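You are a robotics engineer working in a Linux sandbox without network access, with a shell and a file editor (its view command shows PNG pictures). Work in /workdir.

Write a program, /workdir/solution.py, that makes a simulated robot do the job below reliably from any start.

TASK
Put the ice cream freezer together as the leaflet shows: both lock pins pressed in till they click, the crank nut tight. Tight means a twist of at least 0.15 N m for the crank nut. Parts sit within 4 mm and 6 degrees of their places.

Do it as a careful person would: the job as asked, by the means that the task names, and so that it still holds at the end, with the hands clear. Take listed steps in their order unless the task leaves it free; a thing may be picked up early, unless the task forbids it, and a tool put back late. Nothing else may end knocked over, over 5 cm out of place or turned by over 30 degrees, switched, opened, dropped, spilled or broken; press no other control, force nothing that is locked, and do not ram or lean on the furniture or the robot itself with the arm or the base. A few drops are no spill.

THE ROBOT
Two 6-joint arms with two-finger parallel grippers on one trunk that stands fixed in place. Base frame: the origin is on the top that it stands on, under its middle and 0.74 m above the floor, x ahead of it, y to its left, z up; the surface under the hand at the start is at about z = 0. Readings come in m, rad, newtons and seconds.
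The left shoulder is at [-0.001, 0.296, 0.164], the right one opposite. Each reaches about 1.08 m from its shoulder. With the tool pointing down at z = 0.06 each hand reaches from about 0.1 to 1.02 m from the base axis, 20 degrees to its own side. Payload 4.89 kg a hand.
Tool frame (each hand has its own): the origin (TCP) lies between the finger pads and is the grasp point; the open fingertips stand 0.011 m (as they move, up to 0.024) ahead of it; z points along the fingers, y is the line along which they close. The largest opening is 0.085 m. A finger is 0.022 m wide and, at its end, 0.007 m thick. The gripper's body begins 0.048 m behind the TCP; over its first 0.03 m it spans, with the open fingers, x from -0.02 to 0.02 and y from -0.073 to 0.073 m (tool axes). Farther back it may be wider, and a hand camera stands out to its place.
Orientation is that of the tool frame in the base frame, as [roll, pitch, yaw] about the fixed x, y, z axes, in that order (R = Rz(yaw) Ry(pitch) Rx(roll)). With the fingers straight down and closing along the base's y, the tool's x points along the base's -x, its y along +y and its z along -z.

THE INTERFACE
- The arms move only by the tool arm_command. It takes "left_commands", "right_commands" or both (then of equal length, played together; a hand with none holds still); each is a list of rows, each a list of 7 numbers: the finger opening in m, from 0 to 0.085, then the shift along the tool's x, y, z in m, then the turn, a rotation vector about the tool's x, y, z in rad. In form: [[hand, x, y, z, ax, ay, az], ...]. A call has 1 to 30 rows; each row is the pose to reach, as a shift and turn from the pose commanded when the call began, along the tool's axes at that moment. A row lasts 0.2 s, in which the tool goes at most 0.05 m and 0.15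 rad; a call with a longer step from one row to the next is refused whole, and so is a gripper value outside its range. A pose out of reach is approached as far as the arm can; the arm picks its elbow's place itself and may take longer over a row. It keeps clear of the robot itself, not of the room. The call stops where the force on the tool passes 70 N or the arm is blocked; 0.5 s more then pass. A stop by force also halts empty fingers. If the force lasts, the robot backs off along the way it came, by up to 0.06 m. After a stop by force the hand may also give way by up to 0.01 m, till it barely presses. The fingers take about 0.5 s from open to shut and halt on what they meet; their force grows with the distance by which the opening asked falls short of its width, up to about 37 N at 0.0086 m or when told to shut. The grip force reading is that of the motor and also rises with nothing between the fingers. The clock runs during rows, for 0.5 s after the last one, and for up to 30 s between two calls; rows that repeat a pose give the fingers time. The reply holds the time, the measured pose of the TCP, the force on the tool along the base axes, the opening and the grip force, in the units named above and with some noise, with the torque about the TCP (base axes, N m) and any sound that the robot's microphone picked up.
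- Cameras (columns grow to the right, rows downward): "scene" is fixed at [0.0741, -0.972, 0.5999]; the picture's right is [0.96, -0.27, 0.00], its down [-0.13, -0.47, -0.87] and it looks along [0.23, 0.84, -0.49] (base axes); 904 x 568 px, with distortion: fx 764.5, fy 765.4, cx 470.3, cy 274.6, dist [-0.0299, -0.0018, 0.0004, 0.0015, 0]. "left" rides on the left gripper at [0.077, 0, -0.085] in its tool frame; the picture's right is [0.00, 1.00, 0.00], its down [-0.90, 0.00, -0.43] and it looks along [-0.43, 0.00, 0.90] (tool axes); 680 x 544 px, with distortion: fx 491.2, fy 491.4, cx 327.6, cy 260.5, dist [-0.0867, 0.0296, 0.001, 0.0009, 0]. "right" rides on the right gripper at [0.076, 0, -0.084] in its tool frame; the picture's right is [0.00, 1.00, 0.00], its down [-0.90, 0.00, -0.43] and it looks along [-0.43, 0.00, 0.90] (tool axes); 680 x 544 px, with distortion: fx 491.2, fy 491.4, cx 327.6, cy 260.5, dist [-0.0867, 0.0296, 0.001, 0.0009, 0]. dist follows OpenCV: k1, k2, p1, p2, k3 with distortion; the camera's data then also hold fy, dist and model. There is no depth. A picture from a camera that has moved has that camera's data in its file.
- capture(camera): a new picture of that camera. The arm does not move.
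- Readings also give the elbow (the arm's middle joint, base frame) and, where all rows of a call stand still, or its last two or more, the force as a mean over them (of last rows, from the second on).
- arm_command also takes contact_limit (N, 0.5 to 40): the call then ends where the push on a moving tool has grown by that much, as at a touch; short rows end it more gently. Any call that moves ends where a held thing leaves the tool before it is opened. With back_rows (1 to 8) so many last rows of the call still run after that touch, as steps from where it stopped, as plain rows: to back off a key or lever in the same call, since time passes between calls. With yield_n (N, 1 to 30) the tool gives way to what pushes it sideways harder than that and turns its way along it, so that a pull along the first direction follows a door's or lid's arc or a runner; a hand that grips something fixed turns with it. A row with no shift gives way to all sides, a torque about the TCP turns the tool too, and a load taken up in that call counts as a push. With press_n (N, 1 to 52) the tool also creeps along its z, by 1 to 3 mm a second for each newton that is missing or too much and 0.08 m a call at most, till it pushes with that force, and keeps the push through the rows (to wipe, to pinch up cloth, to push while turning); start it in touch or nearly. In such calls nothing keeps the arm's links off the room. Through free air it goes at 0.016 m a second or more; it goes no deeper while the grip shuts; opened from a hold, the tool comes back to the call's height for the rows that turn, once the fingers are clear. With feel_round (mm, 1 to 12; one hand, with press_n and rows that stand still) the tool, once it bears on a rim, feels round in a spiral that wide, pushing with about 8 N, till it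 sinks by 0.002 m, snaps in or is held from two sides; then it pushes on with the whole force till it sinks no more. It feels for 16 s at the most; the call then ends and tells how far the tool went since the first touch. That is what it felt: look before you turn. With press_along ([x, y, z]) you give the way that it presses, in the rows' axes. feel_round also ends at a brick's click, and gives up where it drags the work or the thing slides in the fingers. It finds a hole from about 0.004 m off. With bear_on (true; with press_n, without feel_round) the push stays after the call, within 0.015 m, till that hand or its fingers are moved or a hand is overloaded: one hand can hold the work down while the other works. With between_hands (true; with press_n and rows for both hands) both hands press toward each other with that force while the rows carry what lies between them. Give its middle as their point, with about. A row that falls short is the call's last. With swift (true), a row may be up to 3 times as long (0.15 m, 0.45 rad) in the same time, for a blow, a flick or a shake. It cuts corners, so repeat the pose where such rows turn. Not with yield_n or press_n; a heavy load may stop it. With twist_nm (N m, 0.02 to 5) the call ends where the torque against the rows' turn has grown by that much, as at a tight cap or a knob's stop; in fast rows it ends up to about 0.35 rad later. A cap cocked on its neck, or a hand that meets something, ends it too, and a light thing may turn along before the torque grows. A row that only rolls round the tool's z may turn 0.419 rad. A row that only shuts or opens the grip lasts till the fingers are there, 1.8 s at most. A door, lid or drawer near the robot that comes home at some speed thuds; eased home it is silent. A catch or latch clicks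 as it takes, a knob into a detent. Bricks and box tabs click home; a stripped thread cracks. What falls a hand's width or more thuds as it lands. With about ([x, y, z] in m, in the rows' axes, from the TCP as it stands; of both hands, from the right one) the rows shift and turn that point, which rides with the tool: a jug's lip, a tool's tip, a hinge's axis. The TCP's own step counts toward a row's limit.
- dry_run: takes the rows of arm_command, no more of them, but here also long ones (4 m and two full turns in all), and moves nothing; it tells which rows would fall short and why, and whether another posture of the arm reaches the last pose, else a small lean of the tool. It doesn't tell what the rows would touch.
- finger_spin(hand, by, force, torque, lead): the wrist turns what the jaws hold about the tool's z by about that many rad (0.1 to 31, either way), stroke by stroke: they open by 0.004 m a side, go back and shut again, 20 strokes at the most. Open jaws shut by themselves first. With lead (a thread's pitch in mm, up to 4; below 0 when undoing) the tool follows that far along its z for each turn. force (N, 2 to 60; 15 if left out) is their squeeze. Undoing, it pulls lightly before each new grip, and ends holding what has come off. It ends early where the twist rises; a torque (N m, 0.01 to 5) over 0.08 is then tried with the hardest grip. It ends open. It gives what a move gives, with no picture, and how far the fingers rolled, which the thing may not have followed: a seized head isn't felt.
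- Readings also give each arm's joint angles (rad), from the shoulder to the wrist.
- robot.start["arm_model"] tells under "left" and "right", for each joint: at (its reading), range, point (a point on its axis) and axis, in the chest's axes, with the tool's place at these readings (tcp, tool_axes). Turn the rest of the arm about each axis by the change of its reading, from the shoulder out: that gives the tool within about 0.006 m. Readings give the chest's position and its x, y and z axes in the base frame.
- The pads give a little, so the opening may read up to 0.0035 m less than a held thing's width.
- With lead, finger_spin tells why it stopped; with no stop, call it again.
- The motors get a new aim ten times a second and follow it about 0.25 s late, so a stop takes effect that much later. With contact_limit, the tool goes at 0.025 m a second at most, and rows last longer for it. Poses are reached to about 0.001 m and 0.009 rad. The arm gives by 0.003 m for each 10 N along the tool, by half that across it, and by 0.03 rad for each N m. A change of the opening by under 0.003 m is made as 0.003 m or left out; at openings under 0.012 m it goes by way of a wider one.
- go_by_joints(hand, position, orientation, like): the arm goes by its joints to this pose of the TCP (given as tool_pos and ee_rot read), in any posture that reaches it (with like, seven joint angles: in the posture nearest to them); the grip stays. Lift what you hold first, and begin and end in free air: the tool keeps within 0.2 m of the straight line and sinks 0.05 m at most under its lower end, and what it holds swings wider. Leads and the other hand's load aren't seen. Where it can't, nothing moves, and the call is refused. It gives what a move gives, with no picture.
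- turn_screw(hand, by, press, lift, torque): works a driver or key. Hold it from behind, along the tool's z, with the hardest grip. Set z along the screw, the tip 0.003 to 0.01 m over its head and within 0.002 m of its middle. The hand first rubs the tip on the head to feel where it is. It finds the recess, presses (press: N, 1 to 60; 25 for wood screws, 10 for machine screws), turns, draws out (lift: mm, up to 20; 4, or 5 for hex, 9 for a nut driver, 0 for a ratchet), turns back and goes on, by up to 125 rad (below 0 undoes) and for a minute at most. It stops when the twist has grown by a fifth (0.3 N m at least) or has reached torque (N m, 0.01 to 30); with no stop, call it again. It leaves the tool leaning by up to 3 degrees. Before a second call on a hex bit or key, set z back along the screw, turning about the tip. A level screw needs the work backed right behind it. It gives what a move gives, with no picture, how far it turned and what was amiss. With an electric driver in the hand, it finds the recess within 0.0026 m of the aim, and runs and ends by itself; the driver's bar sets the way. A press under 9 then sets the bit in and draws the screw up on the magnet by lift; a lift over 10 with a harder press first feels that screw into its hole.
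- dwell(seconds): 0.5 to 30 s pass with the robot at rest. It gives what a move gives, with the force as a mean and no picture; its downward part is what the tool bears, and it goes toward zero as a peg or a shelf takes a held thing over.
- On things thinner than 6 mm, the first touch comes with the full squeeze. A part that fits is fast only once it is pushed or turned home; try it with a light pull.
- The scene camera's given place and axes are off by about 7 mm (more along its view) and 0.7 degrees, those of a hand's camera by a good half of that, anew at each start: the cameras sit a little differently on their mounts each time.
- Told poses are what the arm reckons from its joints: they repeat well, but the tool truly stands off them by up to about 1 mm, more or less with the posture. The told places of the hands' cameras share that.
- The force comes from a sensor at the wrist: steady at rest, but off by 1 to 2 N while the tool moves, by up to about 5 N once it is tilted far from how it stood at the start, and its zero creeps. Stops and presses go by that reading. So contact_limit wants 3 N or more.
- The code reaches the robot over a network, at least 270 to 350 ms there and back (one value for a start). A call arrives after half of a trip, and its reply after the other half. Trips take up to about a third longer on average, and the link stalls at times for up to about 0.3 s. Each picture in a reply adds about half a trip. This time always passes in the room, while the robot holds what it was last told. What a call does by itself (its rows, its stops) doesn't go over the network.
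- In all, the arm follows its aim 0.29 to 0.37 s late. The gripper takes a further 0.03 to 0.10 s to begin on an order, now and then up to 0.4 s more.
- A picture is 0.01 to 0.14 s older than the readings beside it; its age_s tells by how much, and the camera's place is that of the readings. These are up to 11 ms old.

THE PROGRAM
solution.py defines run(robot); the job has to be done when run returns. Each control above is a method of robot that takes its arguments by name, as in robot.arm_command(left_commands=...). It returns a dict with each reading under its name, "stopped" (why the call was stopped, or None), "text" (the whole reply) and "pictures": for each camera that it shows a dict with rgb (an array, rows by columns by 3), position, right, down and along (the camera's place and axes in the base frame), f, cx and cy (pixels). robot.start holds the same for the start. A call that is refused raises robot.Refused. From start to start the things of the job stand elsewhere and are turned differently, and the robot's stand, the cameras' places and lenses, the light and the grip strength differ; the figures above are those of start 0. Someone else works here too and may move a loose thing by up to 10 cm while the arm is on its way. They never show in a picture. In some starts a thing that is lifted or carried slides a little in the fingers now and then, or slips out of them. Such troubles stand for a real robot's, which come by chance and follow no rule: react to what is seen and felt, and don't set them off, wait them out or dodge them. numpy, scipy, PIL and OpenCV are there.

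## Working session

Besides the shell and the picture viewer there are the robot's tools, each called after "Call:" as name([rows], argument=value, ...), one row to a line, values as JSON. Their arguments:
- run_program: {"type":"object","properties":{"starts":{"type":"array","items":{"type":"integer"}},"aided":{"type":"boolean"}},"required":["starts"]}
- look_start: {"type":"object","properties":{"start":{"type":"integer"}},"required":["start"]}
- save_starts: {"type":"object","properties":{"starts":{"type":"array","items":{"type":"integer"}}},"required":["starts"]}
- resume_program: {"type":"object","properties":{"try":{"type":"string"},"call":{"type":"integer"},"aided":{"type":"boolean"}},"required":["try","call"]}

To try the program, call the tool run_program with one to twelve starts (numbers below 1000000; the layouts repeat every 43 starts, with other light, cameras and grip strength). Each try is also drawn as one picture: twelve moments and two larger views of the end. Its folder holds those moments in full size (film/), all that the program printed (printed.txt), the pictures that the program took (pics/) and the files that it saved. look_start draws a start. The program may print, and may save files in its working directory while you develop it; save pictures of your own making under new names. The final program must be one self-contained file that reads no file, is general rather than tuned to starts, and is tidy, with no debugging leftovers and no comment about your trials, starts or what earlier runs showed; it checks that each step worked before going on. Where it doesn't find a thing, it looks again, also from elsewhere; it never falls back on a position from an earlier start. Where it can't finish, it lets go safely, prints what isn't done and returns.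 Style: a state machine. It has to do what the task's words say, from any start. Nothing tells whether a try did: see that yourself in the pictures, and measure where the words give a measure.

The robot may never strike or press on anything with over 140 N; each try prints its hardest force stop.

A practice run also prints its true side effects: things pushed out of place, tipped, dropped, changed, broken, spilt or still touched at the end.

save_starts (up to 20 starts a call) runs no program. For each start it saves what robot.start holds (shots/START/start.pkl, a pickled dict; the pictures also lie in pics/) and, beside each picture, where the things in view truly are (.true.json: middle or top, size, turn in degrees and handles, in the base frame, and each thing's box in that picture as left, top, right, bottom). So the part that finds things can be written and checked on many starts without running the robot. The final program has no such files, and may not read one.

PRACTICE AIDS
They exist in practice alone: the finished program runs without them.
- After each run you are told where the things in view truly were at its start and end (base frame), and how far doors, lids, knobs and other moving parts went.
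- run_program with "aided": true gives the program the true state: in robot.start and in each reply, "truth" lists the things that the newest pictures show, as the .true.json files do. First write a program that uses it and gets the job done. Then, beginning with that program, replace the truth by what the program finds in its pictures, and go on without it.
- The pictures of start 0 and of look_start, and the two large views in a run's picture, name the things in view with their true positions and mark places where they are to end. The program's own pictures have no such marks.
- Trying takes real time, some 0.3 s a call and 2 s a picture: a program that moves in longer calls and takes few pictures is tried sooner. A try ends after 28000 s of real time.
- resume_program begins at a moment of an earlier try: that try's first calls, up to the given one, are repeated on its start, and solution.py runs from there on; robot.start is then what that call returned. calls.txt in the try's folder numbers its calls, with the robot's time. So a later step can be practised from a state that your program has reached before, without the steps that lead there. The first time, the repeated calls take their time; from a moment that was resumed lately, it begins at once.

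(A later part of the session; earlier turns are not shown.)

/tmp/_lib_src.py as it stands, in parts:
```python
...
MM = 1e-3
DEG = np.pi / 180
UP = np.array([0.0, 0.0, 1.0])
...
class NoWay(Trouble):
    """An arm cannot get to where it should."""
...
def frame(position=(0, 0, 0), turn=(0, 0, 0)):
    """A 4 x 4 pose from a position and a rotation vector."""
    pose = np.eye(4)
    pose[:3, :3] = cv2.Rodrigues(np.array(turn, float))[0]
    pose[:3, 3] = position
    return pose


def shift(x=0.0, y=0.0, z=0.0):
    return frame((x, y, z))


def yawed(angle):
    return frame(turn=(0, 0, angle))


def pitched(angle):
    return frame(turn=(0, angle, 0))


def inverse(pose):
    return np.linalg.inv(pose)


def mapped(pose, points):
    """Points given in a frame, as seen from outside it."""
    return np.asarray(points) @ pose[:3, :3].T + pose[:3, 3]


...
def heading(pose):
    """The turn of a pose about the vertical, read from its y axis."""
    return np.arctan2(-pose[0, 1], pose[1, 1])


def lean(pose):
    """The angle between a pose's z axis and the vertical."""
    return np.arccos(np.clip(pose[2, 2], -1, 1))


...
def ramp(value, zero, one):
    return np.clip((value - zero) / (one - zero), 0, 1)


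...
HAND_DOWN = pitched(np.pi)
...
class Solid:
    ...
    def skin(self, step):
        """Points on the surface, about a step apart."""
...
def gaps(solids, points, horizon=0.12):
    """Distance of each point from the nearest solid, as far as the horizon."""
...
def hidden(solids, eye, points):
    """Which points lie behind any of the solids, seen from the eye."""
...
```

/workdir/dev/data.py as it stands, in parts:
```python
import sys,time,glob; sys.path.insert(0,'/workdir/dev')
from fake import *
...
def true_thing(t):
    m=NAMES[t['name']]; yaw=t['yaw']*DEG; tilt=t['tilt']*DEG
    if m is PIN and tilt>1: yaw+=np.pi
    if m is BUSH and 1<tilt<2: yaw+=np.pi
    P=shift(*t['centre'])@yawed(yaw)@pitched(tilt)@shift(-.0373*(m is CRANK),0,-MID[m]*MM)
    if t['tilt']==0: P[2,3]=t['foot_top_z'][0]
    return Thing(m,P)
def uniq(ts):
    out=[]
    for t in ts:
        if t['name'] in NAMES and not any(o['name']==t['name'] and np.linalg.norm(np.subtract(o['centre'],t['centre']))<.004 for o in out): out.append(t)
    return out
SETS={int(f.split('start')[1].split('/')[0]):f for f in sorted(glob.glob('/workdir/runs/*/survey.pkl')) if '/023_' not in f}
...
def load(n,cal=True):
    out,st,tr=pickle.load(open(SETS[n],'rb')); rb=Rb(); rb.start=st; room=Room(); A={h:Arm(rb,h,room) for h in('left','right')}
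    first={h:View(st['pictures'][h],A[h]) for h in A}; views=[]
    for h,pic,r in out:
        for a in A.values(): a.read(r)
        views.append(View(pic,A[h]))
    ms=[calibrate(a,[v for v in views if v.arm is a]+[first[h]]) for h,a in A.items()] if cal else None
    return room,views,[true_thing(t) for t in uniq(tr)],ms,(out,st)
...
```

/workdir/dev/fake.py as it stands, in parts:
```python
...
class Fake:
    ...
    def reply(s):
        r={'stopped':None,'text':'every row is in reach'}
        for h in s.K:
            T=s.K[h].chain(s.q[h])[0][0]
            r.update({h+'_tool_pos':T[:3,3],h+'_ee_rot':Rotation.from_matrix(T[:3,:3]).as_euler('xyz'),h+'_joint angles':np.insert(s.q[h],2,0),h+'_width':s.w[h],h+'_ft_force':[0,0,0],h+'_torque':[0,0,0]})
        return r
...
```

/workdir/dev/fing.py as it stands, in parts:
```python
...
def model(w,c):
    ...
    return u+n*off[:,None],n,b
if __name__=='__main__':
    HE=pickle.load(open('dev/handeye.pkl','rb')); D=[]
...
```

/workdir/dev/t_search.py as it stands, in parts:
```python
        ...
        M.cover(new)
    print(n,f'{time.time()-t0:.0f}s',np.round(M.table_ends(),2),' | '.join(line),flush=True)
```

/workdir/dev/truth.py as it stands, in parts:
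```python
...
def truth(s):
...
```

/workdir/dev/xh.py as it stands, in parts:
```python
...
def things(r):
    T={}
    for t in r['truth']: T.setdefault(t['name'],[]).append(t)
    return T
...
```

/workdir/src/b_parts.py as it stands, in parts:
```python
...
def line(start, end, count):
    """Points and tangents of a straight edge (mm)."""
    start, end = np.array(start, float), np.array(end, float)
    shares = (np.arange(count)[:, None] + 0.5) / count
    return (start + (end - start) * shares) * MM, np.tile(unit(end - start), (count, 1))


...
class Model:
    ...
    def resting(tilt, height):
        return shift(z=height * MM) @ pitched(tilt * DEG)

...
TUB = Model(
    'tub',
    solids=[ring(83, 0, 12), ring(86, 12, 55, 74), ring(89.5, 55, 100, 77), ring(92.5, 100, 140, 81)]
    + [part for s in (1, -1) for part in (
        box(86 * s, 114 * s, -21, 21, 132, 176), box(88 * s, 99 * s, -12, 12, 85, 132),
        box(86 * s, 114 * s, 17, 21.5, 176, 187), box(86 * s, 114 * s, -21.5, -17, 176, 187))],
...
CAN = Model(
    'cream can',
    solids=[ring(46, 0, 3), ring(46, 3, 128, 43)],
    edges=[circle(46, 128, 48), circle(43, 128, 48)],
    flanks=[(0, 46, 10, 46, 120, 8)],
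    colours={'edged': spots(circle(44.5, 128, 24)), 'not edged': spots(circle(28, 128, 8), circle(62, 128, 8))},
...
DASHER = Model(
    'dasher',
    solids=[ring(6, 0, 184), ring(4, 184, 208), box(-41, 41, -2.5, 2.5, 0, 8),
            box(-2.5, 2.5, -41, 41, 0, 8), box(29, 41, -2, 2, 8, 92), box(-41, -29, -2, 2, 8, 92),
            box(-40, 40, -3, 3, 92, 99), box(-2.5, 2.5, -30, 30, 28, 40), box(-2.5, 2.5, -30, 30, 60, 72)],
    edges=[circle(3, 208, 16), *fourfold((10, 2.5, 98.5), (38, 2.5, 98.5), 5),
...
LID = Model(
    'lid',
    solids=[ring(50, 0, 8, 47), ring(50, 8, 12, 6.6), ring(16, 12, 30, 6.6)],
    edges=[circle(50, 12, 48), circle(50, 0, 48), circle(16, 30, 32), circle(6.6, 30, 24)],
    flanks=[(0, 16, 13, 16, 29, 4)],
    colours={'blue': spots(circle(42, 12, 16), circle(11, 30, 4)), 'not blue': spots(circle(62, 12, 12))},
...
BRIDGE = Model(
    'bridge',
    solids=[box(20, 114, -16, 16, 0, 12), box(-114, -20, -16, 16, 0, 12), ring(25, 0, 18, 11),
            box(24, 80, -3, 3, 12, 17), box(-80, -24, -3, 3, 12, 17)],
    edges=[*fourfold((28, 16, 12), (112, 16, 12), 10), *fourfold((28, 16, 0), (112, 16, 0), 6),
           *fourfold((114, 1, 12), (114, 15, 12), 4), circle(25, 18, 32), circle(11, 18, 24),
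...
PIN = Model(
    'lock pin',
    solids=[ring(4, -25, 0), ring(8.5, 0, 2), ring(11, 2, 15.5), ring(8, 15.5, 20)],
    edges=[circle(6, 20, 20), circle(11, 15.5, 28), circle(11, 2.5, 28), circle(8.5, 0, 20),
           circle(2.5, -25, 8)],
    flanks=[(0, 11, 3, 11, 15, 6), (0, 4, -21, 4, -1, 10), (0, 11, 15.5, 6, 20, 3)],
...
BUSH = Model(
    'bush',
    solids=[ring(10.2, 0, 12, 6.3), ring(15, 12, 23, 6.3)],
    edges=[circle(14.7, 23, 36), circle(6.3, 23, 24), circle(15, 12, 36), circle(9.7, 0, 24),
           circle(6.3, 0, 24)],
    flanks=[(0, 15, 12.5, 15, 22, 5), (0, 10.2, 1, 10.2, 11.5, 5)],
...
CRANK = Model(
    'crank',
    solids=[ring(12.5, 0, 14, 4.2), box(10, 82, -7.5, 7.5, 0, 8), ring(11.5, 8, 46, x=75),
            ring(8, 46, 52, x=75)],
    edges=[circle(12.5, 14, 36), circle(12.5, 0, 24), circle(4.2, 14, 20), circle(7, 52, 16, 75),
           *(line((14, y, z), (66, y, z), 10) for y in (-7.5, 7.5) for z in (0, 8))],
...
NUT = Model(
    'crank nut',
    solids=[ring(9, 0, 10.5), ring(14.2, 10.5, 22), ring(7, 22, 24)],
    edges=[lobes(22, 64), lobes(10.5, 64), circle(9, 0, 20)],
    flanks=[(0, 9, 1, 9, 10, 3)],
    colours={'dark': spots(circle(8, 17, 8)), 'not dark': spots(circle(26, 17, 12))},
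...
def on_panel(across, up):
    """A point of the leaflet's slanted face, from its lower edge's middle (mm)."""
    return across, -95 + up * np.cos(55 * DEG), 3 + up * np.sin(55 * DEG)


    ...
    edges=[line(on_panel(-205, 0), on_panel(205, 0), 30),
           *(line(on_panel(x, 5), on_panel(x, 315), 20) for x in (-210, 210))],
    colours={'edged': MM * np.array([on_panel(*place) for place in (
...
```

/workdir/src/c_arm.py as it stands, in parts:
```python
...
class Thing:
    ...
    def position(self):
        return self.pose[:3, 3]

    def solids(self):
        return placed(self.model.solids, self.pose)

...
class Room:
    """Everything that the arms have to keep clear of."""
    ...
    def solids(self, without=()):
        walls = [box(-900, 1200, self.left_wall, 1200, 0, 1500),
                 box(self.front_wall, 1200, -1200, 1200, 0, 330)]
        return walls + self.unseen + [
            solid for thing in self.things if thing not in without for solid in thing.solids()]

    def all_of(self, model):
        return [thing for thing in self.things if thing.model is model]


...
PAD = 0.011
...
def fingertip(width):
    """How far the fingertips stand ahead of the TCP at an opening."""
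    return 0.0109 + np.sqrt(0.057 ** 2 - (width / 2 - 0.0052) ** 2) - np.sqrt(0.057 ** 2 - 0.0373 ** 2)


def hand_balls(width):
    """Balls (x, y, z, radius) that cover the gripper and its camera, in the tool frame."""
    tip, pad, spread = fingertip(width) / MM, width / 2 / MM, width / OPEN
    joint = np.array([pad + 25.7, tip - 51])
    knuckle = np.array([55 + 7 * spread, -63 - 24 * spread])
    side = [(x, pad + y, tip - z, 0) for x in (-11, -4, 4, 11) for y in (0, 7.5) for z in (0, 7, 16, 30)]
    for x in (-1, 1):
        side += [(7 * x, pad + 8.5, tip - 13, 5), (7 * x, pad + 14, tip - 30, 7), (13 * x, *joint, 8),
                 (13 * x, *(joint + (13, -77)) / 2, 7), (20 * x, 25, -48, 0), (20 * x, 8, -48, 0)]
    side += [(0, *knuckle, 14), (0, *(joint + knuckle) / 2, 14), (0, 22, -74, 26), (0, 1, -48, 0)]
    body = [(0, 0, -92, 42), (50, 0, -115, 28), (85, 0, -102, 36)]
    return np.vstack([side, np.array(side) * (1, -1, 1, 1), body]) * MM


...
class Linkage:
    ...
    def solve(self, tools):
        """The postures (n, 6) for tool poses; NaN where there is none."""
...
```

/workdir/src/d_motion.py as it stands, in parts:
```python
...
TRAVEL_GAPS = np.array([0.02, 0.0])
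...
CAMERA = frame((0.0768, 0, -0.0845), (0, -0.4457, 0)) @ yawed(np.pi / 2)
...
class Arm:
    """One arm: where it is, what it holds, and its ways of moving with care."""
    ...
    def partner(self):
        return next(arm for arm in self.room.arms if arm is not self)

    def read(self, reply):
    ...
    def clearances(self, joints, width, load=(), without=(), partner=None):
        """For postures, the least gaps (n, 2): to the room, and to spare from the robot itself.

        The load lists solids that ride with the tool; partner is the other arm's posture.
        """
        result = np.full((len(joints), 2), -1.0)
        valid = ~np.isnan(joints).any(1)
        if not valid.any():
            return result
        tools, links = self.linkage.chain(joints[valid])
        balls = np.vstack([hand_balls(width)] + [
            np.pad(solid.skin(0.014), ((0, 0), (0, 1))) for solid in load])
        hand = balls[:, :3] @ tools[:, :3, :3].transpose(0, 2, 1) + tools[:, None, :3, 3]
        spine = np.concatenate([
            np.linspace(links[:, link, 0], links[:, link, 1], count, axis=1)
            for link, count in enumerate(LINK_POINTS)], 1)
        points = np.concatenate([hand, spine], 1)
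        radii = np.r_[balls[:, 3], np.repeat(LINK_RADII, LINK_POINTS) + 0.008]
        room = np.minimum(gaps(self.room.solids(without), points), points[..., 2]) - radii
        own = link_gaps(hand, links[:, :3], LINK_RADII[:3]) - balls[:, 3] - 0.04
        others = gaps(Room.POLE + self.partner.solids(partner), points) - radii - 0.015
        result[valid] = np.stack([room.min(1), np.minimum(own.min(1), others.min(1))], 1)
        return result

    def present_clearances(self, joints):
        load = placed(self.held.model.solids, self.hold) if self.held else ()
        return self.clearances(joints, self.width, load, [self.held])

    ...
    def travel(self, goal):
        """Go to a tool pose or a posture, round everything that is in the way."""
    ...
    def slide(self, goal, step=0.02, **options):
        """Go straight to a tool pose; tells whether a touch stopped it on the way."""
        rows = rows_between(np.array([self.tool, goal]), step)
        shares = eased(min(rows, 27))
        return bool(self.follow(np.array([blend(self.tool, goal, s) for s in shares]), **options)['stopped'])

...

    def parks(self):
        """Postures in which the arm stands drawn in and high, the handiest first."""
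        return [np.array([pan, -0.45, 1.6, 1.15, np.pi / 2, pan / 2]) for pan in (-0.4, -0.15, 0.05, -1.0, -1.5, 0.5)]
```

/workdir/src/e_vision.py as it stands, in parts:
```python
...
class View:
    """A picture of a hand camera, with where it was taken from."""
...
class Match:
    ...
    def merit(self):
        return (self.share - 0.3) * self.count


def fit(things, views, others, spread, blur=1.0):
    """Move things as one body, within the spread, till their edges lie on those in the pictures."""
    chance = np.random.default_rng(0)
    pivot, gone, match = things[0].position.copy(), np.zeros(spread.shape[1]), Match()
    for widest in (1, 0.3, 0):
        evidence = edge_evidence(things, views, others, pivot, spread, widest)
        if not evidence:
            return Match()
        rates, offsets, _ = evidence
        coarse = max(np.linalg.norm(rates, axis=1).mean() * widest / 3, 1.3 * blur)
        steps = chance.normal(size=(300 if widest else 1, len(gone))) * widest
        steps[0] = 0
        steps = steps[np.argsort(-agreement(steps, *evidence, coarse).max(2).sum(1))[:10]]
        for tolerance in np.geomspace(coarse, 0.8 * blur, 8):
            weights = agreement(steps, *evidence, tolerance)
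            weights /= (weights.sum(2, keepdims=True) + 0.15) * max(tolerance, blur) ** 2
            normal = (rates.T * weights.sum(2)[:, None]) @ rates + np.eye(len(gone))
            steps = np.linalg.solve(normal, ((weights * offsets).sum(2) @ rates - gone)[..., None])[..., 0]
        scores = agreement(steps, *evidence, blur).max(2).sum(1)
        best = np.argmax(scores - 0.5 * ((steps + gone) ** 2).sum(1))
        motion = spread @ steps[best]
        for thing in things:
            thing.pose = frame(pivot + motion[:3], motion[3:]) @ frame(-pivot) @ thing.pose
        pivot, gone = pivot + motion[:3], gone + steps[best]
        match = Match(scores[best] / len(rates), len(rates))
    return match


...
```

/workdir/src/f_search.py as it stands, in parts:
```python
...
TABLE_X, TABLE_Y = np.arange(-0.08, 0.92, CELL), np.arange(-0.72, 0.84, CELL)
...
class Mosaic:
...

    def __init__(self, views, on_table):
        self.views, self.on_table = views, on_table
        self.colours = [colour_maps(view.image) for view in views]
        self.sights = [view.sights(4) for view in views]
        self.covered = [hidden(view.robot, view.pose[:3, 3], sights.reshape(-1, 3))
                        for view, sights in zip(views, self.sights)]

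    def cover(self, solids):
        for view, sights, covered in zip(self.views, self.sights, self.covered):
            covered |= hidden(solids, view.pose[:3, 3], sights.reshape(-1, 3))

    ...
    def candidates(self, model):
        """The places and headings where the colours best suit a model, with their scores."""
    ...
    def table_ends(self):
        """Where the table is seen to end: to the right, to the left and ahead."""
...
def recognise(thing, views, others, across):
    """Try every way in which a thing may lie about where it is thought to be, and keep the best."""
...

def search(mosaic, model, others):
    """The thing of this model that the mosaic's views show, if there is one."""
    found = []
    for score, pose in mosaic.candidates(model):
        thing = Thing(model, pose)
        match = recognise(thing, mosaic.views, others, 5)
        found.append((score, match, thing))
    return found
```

```bash
cd /workdir && python - <<'EOF'
def sub(f,a,b):
    s=open(f).read(); assert a in s,(f,a); open(f,'w').write(s.replace(a,b))
sub('src/b_parts.py',"*(line(on_panel(x, 5), on_panel(x, 315), 20) for x in (-210, 210))],","*(line(on_panel(x, 5), on_panel(x, 315), 20) for x in (-210, 210)),\n           *(line(on_panel(-195, up), on_panel(195, up), 20) for up in (95, 186)),\n           *(line(on_panel(x, 100), on_panel(x, 265), 10) for x in (-103, 0, 103))],")
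sub('src/c_arm.py',"(20 * x, 25, -48, 0), (20 * x, 8, -48, 0)]","(20 * x, 25, -48, 0), (20 * x, 4, -48, 0),\n                 (10 * x, 4, -48, 0)]")
sub('src/d_motion.py',"        room = np.minimum(gaps(self.room.solids(without), points), points[..., 2]) - radii\n","        table = points[..., 2] + 0.009 * (radii == 0)\n        room = np.minimum(gaps(self.room.solids(without), points), table) - radii\n")
sub('src/e_vision.py','''def fit(things, views, others, spread, blur=1.0):
    """Move things as one body, within the spread, till their edges lie on those in the pictures."""
    chance = np.random.default_rng(0)
    pivot, gone, match = things[0].position.copy(), np.zeros(spread.shape[1]), Match()
''','''def fit(things, views, others, spread, blur=1.0, pivot=None):
    """Move things as one body, within the spread, till their edges lie on those in the pictures.

    Others are solids that may hide them; blur is how many pixels an edge may be off.
    """
    chance = np.random.default_rng(0)
    pivot = things[0].position.copy() if pivot is None else pivot
    gone = np.zeros(spread.shape[1])
''')
sub('src/e_vision.py','''        return (self.share - 0.3) * self.count
''','''        return (self.share - 0.3) * self.count

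    @property
    def trust(self):
        """The share, discounted where few points are visible."""
        return 0.3 + self.merit / (self.count + 20)
''')
s=open('src/f_search.py').read()
s=s[:s.index("def search(")]+'''def search(mosaic, model, others):
    """The thing of this model that the mosaic's views show, if there is one."""
    best, least = None, 1.65
    for score, pose in mosaic.candidates(model):
        thing = Thing(model, pose)
        quality = score + 2 * recognise(thing, mosaic.views, others, 5).trust
        if quality > least:
            best, least = thing, quality
    return best
'''
s=s.replace('''    def __init__(self, views, on_table):
        self.views, self.on_table = views, on_table
''','''    def __init__(self, views):
        self.views = views
''').replace('''                        for view, sights in zip(views, self.sights)]
''','''                        for view, sights in zip(views, self.sights)]
        right, self.left_end, self.front_end = self.table_ends()
        self.on_table = (((TABLE_X > -0.03) & (TABLE_X < self.front_end))[:, None]
                         & (TABLE_Y > right) & (TABLE_Y < self.left_end))
''')
open('src/f_search.py','w').write(s)
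s=open('src/d_motion.py').read()
s=s[:s.index("    def parks(self):")]+'''    def back_off(self, distance):
        """Draw the hand back along its fingers."""
        self.slide(self.tool @ shift(z=-distance))

    def parks(self):
        """Postures in which the arm stands drawn in and high, the handiest first."""
        postures = np.array([[pan, -0.45, 1.6, 1.15, np.pi / 2, pan / 2]
                             for pan in (-0.4, -0.15, 0.05, -1.0, -1.5, 0.5)])
        room = self.present_clearances(postures)[:, 0]
        return postures[room >= min(TRAVEL_GAPS[0], room.max())]

    def park(self):
        self.travel(self.parks()[0])

    def look(self):
        return View(self.robot.capture(camera=self.name)['pictures'][self.name], self)
'''
open('src/d_motion.py','w').write(s)
EOF
cat > src/g_plan.py <<'EOF'


# ------------------------------------------------------------------- planning

@dataclass(frozen=True)
class Grip:
    """Where the fingers take a part (mm)."""
    width: float
    low: float           # the stretch of its axis that the pads may cover
    high: float
    offset: float = 0    # from the axis to the middle between the pads
    stride: float = 15   # degrees between the directions in which they may close


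GRIPS = {CAN: Grip(3, 100, 128, offset=44.5), DASHER: Grip(12, 140, 184), LID: Grip(32, 13.5, 30),
         BRIDGE: Grip(50, 1.5, 18), PIN: Grip(22, 2, 15.5), BUSH: Grip(30, 12.5, 23),
         CRANK: Grip(25, 1.5, 14), NUT: Grip(29, 4, 22, stride=45)}


@dataclass(frozen=True)
class Step:
    """One step of the leaflet. Heights (mm) are those of the part's origin over the table."""
    model: Model
    clear: float         # from here on up it is clear of the freezer
    guide: Model         # what it meets first
    led: float           # down to here it follows the guide's axis
    base: Model          # what it ends in or on
    lowest: float        # the hand takes it down no farther
    highest: float       # and it must get at least this far
    seat: float
    along: float = 0     # its place along the bridge
    press: tuple = None  # to press it home: the fingers' opening, and the height of its face


STEPS = [Step(CAN, 200, TUB, 40, TUB, 11, 19, 16),
         Step(DASHER, 200, CAN, 40, CAN, 15, 23, 20),
         Step(LID, 240, DASHER, 185, CAN, 131, 141, 135, press=(18, 30)),
         Step(BRIDGE, 240, TUB, 200, TUB, 171, 178.5, 176),
         Step(PIN, 226, BRIDGE, 206, TUB, 200, 208, 188, along=100, press=(0, 20)),
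         Step(PIN, 226, BRIDGE, 206, TUB, 200, 208, 188, along=-100, press=(0, 20)),
         Step(BUSH, 240, DASHER, 199, BRIDGE, 184, 191.5, 180, press=(16, 23)),
         Step(CRANK, 240, DASHER, 215, DASHER, 201, 208, 205),
         Step(NUT, 240, DASHER, 232, DASHER, 221, 227.5, 219)]

HOVER = 0.075
TILTS = np.array([-45, -30, -15, 0, 15, 30, 45, 60]) * DEG


@dataclass
class Plan:
    """How to take a thing, and where it is to go."""
    cost: float
    arm: Arm
    park: np.ndarray     # the other arm's posture meanwhile
    thing: Thing
    tool: np.ndarray     # where the tool grips it
    opening: float       # of the fingers, as they come and go
    target: np.ndarray   # the thing's pose when it is let go
    step: Step = None    # None if it is only set down elsewhere


def hand_at(place, bearing, tilt=0.0):
    """The tool pointing down, tilted about the line along which the fingers close."""
    return frame(place) @ yawed(bearing) @ pitched(tilt) @ HAND_DOWN


def risks(arm, paths, width, park, without=(), load=()):
    """What it costs in tight squeezes to take the tool along each path of poses; inf if it cannot be done."""
    paths = np.array(paths)
    joints = arm.linkage.solve(paths).reshape(*paths.shape[:2], 6)
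    smooth = (np.abs(np.diff(joints, axis=1)) < 1).all((1, 2))
    joints[~smooth] = np.nan
    room, robot = arm.clearances(joints.reshape(-1, 6), width, load, without, park).reshape(
        len(paths), -1, 2).min(1).T
    costs = (2 * ramp(room, 0.009, 0.001) + 2 * ramp(robot, 0.005, -0.015)
             + 0.1 * np.abs(joints[:, 0, 5]) + ramp(np.abs(joints[:, 0, 4] - np.pi / 2), 0.7, 1.2))
    return np.where((room > 1.5 * MM) & (robot > -0.015), costs, np.inf)


def grasps(thing, opening):
    """Tool poses in which the fingers fit round a thing, with a cost for slant and a shallow grip."""
    grip = GRIPS[thing.model]
    ends = mapped(thing.pose, np.outer([grip.low, grip.high], UP) * MM)
    floor = max(min(solid.skin(0.004)[:, 2].min() for solid in thing.solids()), 0) + 1.5 * MM
    lying = abs(thing.pose[2, 2]) < 0.7
    floor = floor if lying else max(floor, ends[:, 2].min())
    balls = np.vstack([hand_balls(opening), hand_balls((grip.width + 4) * MM)])
    options = list(itertools.product(range(0, 360, 180 if lying else grip.stride), TILTS,
                                     {grip.offset, -grip.offset}, (0, 3, 6, 9)))
    tools = np.array([
        frame((*ends.mean(0)[:2], floor + PAD * abs(np.sin(tilt)))) @ yawed(heading(thing.pose) + turn * DEG)
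        @ hand_at((-PAD * np.sin(tilt), offset * MM, 0), 0, tilt)
        @ shift(z=-fingertip(grip.width * MM) - back * MM) for turn, tilt, offset, back in options])
    costs = np.array([abs(tilt) * (0.1 if lying else 0.9) + 0.2 * back for _, tilt, _, back in options])
    points = balls[:, :3] @ tools[:, :3, :3].transpose(0, 2, 1) + tools[:, None, :3, 3]
    fits = (gaps(thing.solids(), points, 0.05) - balls[:, 3]).min(1) > 1 * MM
    fits &= np.array([back <= (grip.high - grip.low) / 2 + 1 for *_, back in options])
    return tools[fits], costs[fits]


def approach(tool, distance=HOVER):
    """The poses on the way in along the fingers."""
    return [tool @ shift(z=-distance * share) for share in (1, 0.65, 0.35, 0.15, 0)]


def delivery(arm, park, thing, tool, opening, targets, step):
    """The cheapest target to let a thing go at, if it is gripped by this tool pose; with the cost."""
    poses, costs = targets
    ends = poses @ inverse(thing.pose) @ tool
    slants = np.arccos(np.clip(-ends[:, 2, 2], -1, 1))
    rise = (step.clear - step.seat) * MM + 0.02 if step else HOVER
    turns = np.arange(0, 230 if step and step.model is NUT else 1, 45) * DEG
    costs = np.where(slants < (62 if len(turns) == 1 else 2) * DEG, costs + 0.9 * slants ** 2, np.inf)
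    tried = np.flatnonzero(np.isfinite(costs))
    if len(tried):
        paths = [[frame(UP * rise * share) @ end for share in (1, 0.6, 0.3)] + approach(end, 0.05)
                 + [end @ yawed(turn) for turn in turns[1:]] for end in ends[tried]]
        costs[tried] += risks(arm, paths, opening, park, [thing])
    return poses[costs.argmin()], costs.min()


def plan_move(room, thing, targets, step, banned):
    """The best way to bring a thing to one of some targets (poses and costs), or None.

    Banned lists arms with tool poses that have proved to be out of reach.
    """
    plans = []
    spares = (0.014, 0.007) if thing.model is not CAN else (0.024,)
    for choice, spare in itertools.product(range(6), spares):
        opening = GRIPS[thing.model].width * MM + spare
        tools, costs = grasps(thing, opening)
        paths = [approach(tool) + [frame(UP * HOVER * share) @ tool for share in (0.3, 0.6, 1)] for tool in tools]
        for arm in room.arms:
            if len(parks := arm.partner.parks()) <= choice or not paths:
                continue
            totals = (costs + risks(arm, paths, opening, parks[choice], [thing]) + 0.6 * (spare < 0.01)
                      + 0.1 * choice + np.linalg.norm(thing.position - arm.linkage.shoulder))
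            hopes = 0
            for index in np.argsort(totals):
                if totals[index] >= min([plan.cost for plan in plans], default=np.inf) or hopes >= 25:
                    break
                if not any(arm is other and np.abs(tools[index] - tool).max() < 0.2 for other, tool in banned):
                    target, cost = delivery(arm, parks[choice], thing, tools[index], opening, targets, step)
                    if np.isfinite(cost):
                        hopes += 1
                        plans.append(Plan(totals[index] + cost, arm, parks[choice], thing, tools[index],
                                          opening, target, step))
        if min([plan.cost for plan in plans], default=np.inf) < 2.5:
            break
    return min(plans, key=lambda plan: plan.cost, default=None)


def free_places(room, thing):
    """Poses, with costs, in which a thing could be set down where it is easy to take again."""
    places = np.array([(x, y, 0.01) for x in np.arange(0.22, 0.6, 0.03) for y in np.arange(-0.46, 0.47, 0.03)])
    spare = gaps(room.solids([thing]) + Room.POLE, places, 0.3) - thing.model.radius
    tall = [solid for solid in room.solids([thing]) if solid.pose[2, 3] + solid.half[2] > 0.08]
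    headroom = gaps(tall + Room.POLE, places + 0.1 * UP, 0.3) - thing.model.radius
    reach = np.min([np.linalg.norm((places - arm.linkage.shoulder)[:, :2], axis=1) for arm in room.arms], 0)
    costs = (2 * ramp(spare, 0.07, 0.02) + ramp(headroom, 0.14, 0.04) + 2 * ramp(reach, 0.33, 0.25)
             + np.linalg.norm(places - thing.position, axis=1) + 100 * (spare < 0.02))
    rests = [rest for rest in thing.model.rests if rest[0] != 180]
    rest = min(rests, key=lambda rest: abs(rest[0] * DEG - lean(thing.pose)))
    best = [index for index in np.argsort(costs)[:9:4] if costs[index] < 100]
    poses = [shift(*places[index, :2]) @ yawed(turn * DEG) @ thing.model.resting(*rest)
             for index in best for turn in range(0, 360, 30)]
    return np.reshape(poses, (-1, 4, 4)), np.repeat(costs[best], 12)


def viewpoint(arm, target, distance, turn):
    """A posture from which the camera looks down on a point, as straight as the room allows."""
    options = [(slant, way, yaw) for slant in (0, 12, 24, 36) for way in range(0, 360 if slant else 1, 45)
               for yaw in range(-150, 151, 30)]
    options.sort(key=lambda option: option[0] + 0.3 * abs(option[2] - turn))
    eyes = np.array([frame(target) @ yawed(way * DEG) @ pitched(slant * DEG) @ shift(z=distance)
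                     @ yawed((yaw - way - 90) * DEG) @ HAND_DOWN for slant, way, yaw in options])
    postures = arm.linkage.solve(eyes @ inverse(CAMERA))
    clear = (arm.present_clearances(postures) >= TRAVEL_GAPS).all(1)
    for eye, posture in zip(eyes[clear], postures[clear]):
        robot = arm.solids(posture, camera=False) + arm.partner.solids() + Room.POLE
        if not hidden(robot, eye[:3, 3], np.array([target]))[0]:
            return posture
    raise NoWay(f'the {arm.name} camera has no view of a place')
EOF
cat > dev/t_plan.py <<'EOF'
import sys; sys.path.insert(0,'/workdir/dev')
from data import *
def layout(n):
    ts=truth(n)
    if n in SETS: ts=ts+pickle.load(open(SETS[n],'rb'))[2]
    return [true_thing(t) for t in uniq(ts)]
def desc(p):
    if p is None: return 'NONE'
    end=p.target@inverse(p.thing.pose)@p.tool
    tl=lambda T: round(np.arctan2(T[2,0],-T[2,2])/DEG)
    return f"{p.arm.name[0]}{'' if p.step else '*'}{tl(p.tool)}>{tl(end)} c{p.cost:.1f}"+(f" p{p.park[0]}" if abs(p.park[0]+.3)>.4 else '')
if __name__=='__main__':
  for n in ([int(a) for a in sys.argv[1:]] or range(33)):
    f=Fake(n); room=Room(); room.unseen=[]; room.left_wall=700; L=Arm(f,'left',room); R=Arm(f,'right',room); room.things=layout(n); tub=room.all_of(TUB)[0]; done=[]; line=[]; t0=time.time()
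    for a in (L,R): f.q[a.name]=a.parks()[0]; a.read(f.reply())
    for st in STEPS:
        T=[t for t in room.all_of(st.model) if t not in done]
        if not T: 
            th=Thing(st.model,np.eye(4)); room.things.append(th); line.append('-')
        else:
            th=T[0]; turns=range(0,360,180 if st.model is BRIDGE else 20)
            P=np.array([tub.pose@shift(st.along*MM,0,max(st.seat,st.lowest)*MM)@yawed(k*DEG) for k in turns])
            p=plan_move(room,th,(P,np.zeros(len(P))),st,[]); d=desc(p)
            if p is None or p.cost>4: d+='/'+desc(plan_move(room,th,free_places(room,th),None,[]))
            line.append(st.model.name[-3:]+' '+d)
        th.pose=tub.pose@shift(st.along*MM,0,st.seat*MM); done.append(th)
    print(n,f'{time.time()-t0:.0f}s',' | '.join(line),flush=True)
EOF
timeout 550 python dev/t_plan.py 0 1 2 4 6 9
```

```text
0 27s can NONE/NONE | her l0>0 c0.5 | lid l30>30 c1.0 | dge r0>0 c0.7 | pin r60>-30 c2.8 | pin NONE/l*-15>-15 c1.5 | ush r0>0 c1.7 | ank l0>0 c1.0 | nut r0>0 c0.5
1 47s can NONE/NONE | her l0>0 c0.4 | lid l30>30 c1.0 | dge r0>0 c0.6 | pin NONE/NONE | pin NONE/r*15>15 c0.9 | ush r60>-9 c3.3 | ank r0>0 c0.9 | nut r0>0 c0.5
2 28s can NONE/NONE | her l0>0 c0.3 | lid l30>30 c1.1 | dge r0>0 c0.6 | pin r30>-60 c2.5 | pin r60>-30 c3.2 | ush r0>0 c1.6 | ank r0>0 c1.0 | nut r0>0 c1.7
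4 81s can NONE/NONE | her l0>0 c0.3 | lid l30>30 c1.0 | dge r0>0 c0.8 | pin r-30>60 c2.4 | pin l45>-45 c2.2 | ush NONE/NONE | ank r15>15 c0.9 | nut l0>0 c1.0
6 63s can NONE/NONE | her l0>0 c0.4 | lid l30>30 c1.0 | dge r45>45 c4.8/r*45>45 c5.1 | pin l30>-60 c3.4 p0.5 | pin l60>-30 c1.7 | ush r-15>-15 c2.0 | ank r0>0 c1.0 | nut l0>0 c1.4 p0.5
9 34s can NONE/NONE | her l0>0 c0.5 | lid l30>30 c1.1 | dge r0>0 c0.7 | pin NONE/l*-15>-15 c2.2 | pin l30>-60 c5.4 p0.5/r*30>30 c0.9 | ush r0>0 c1.6 | ank r0>0 c1.0 | nut NONE/r*-30>-30 c1.6
```

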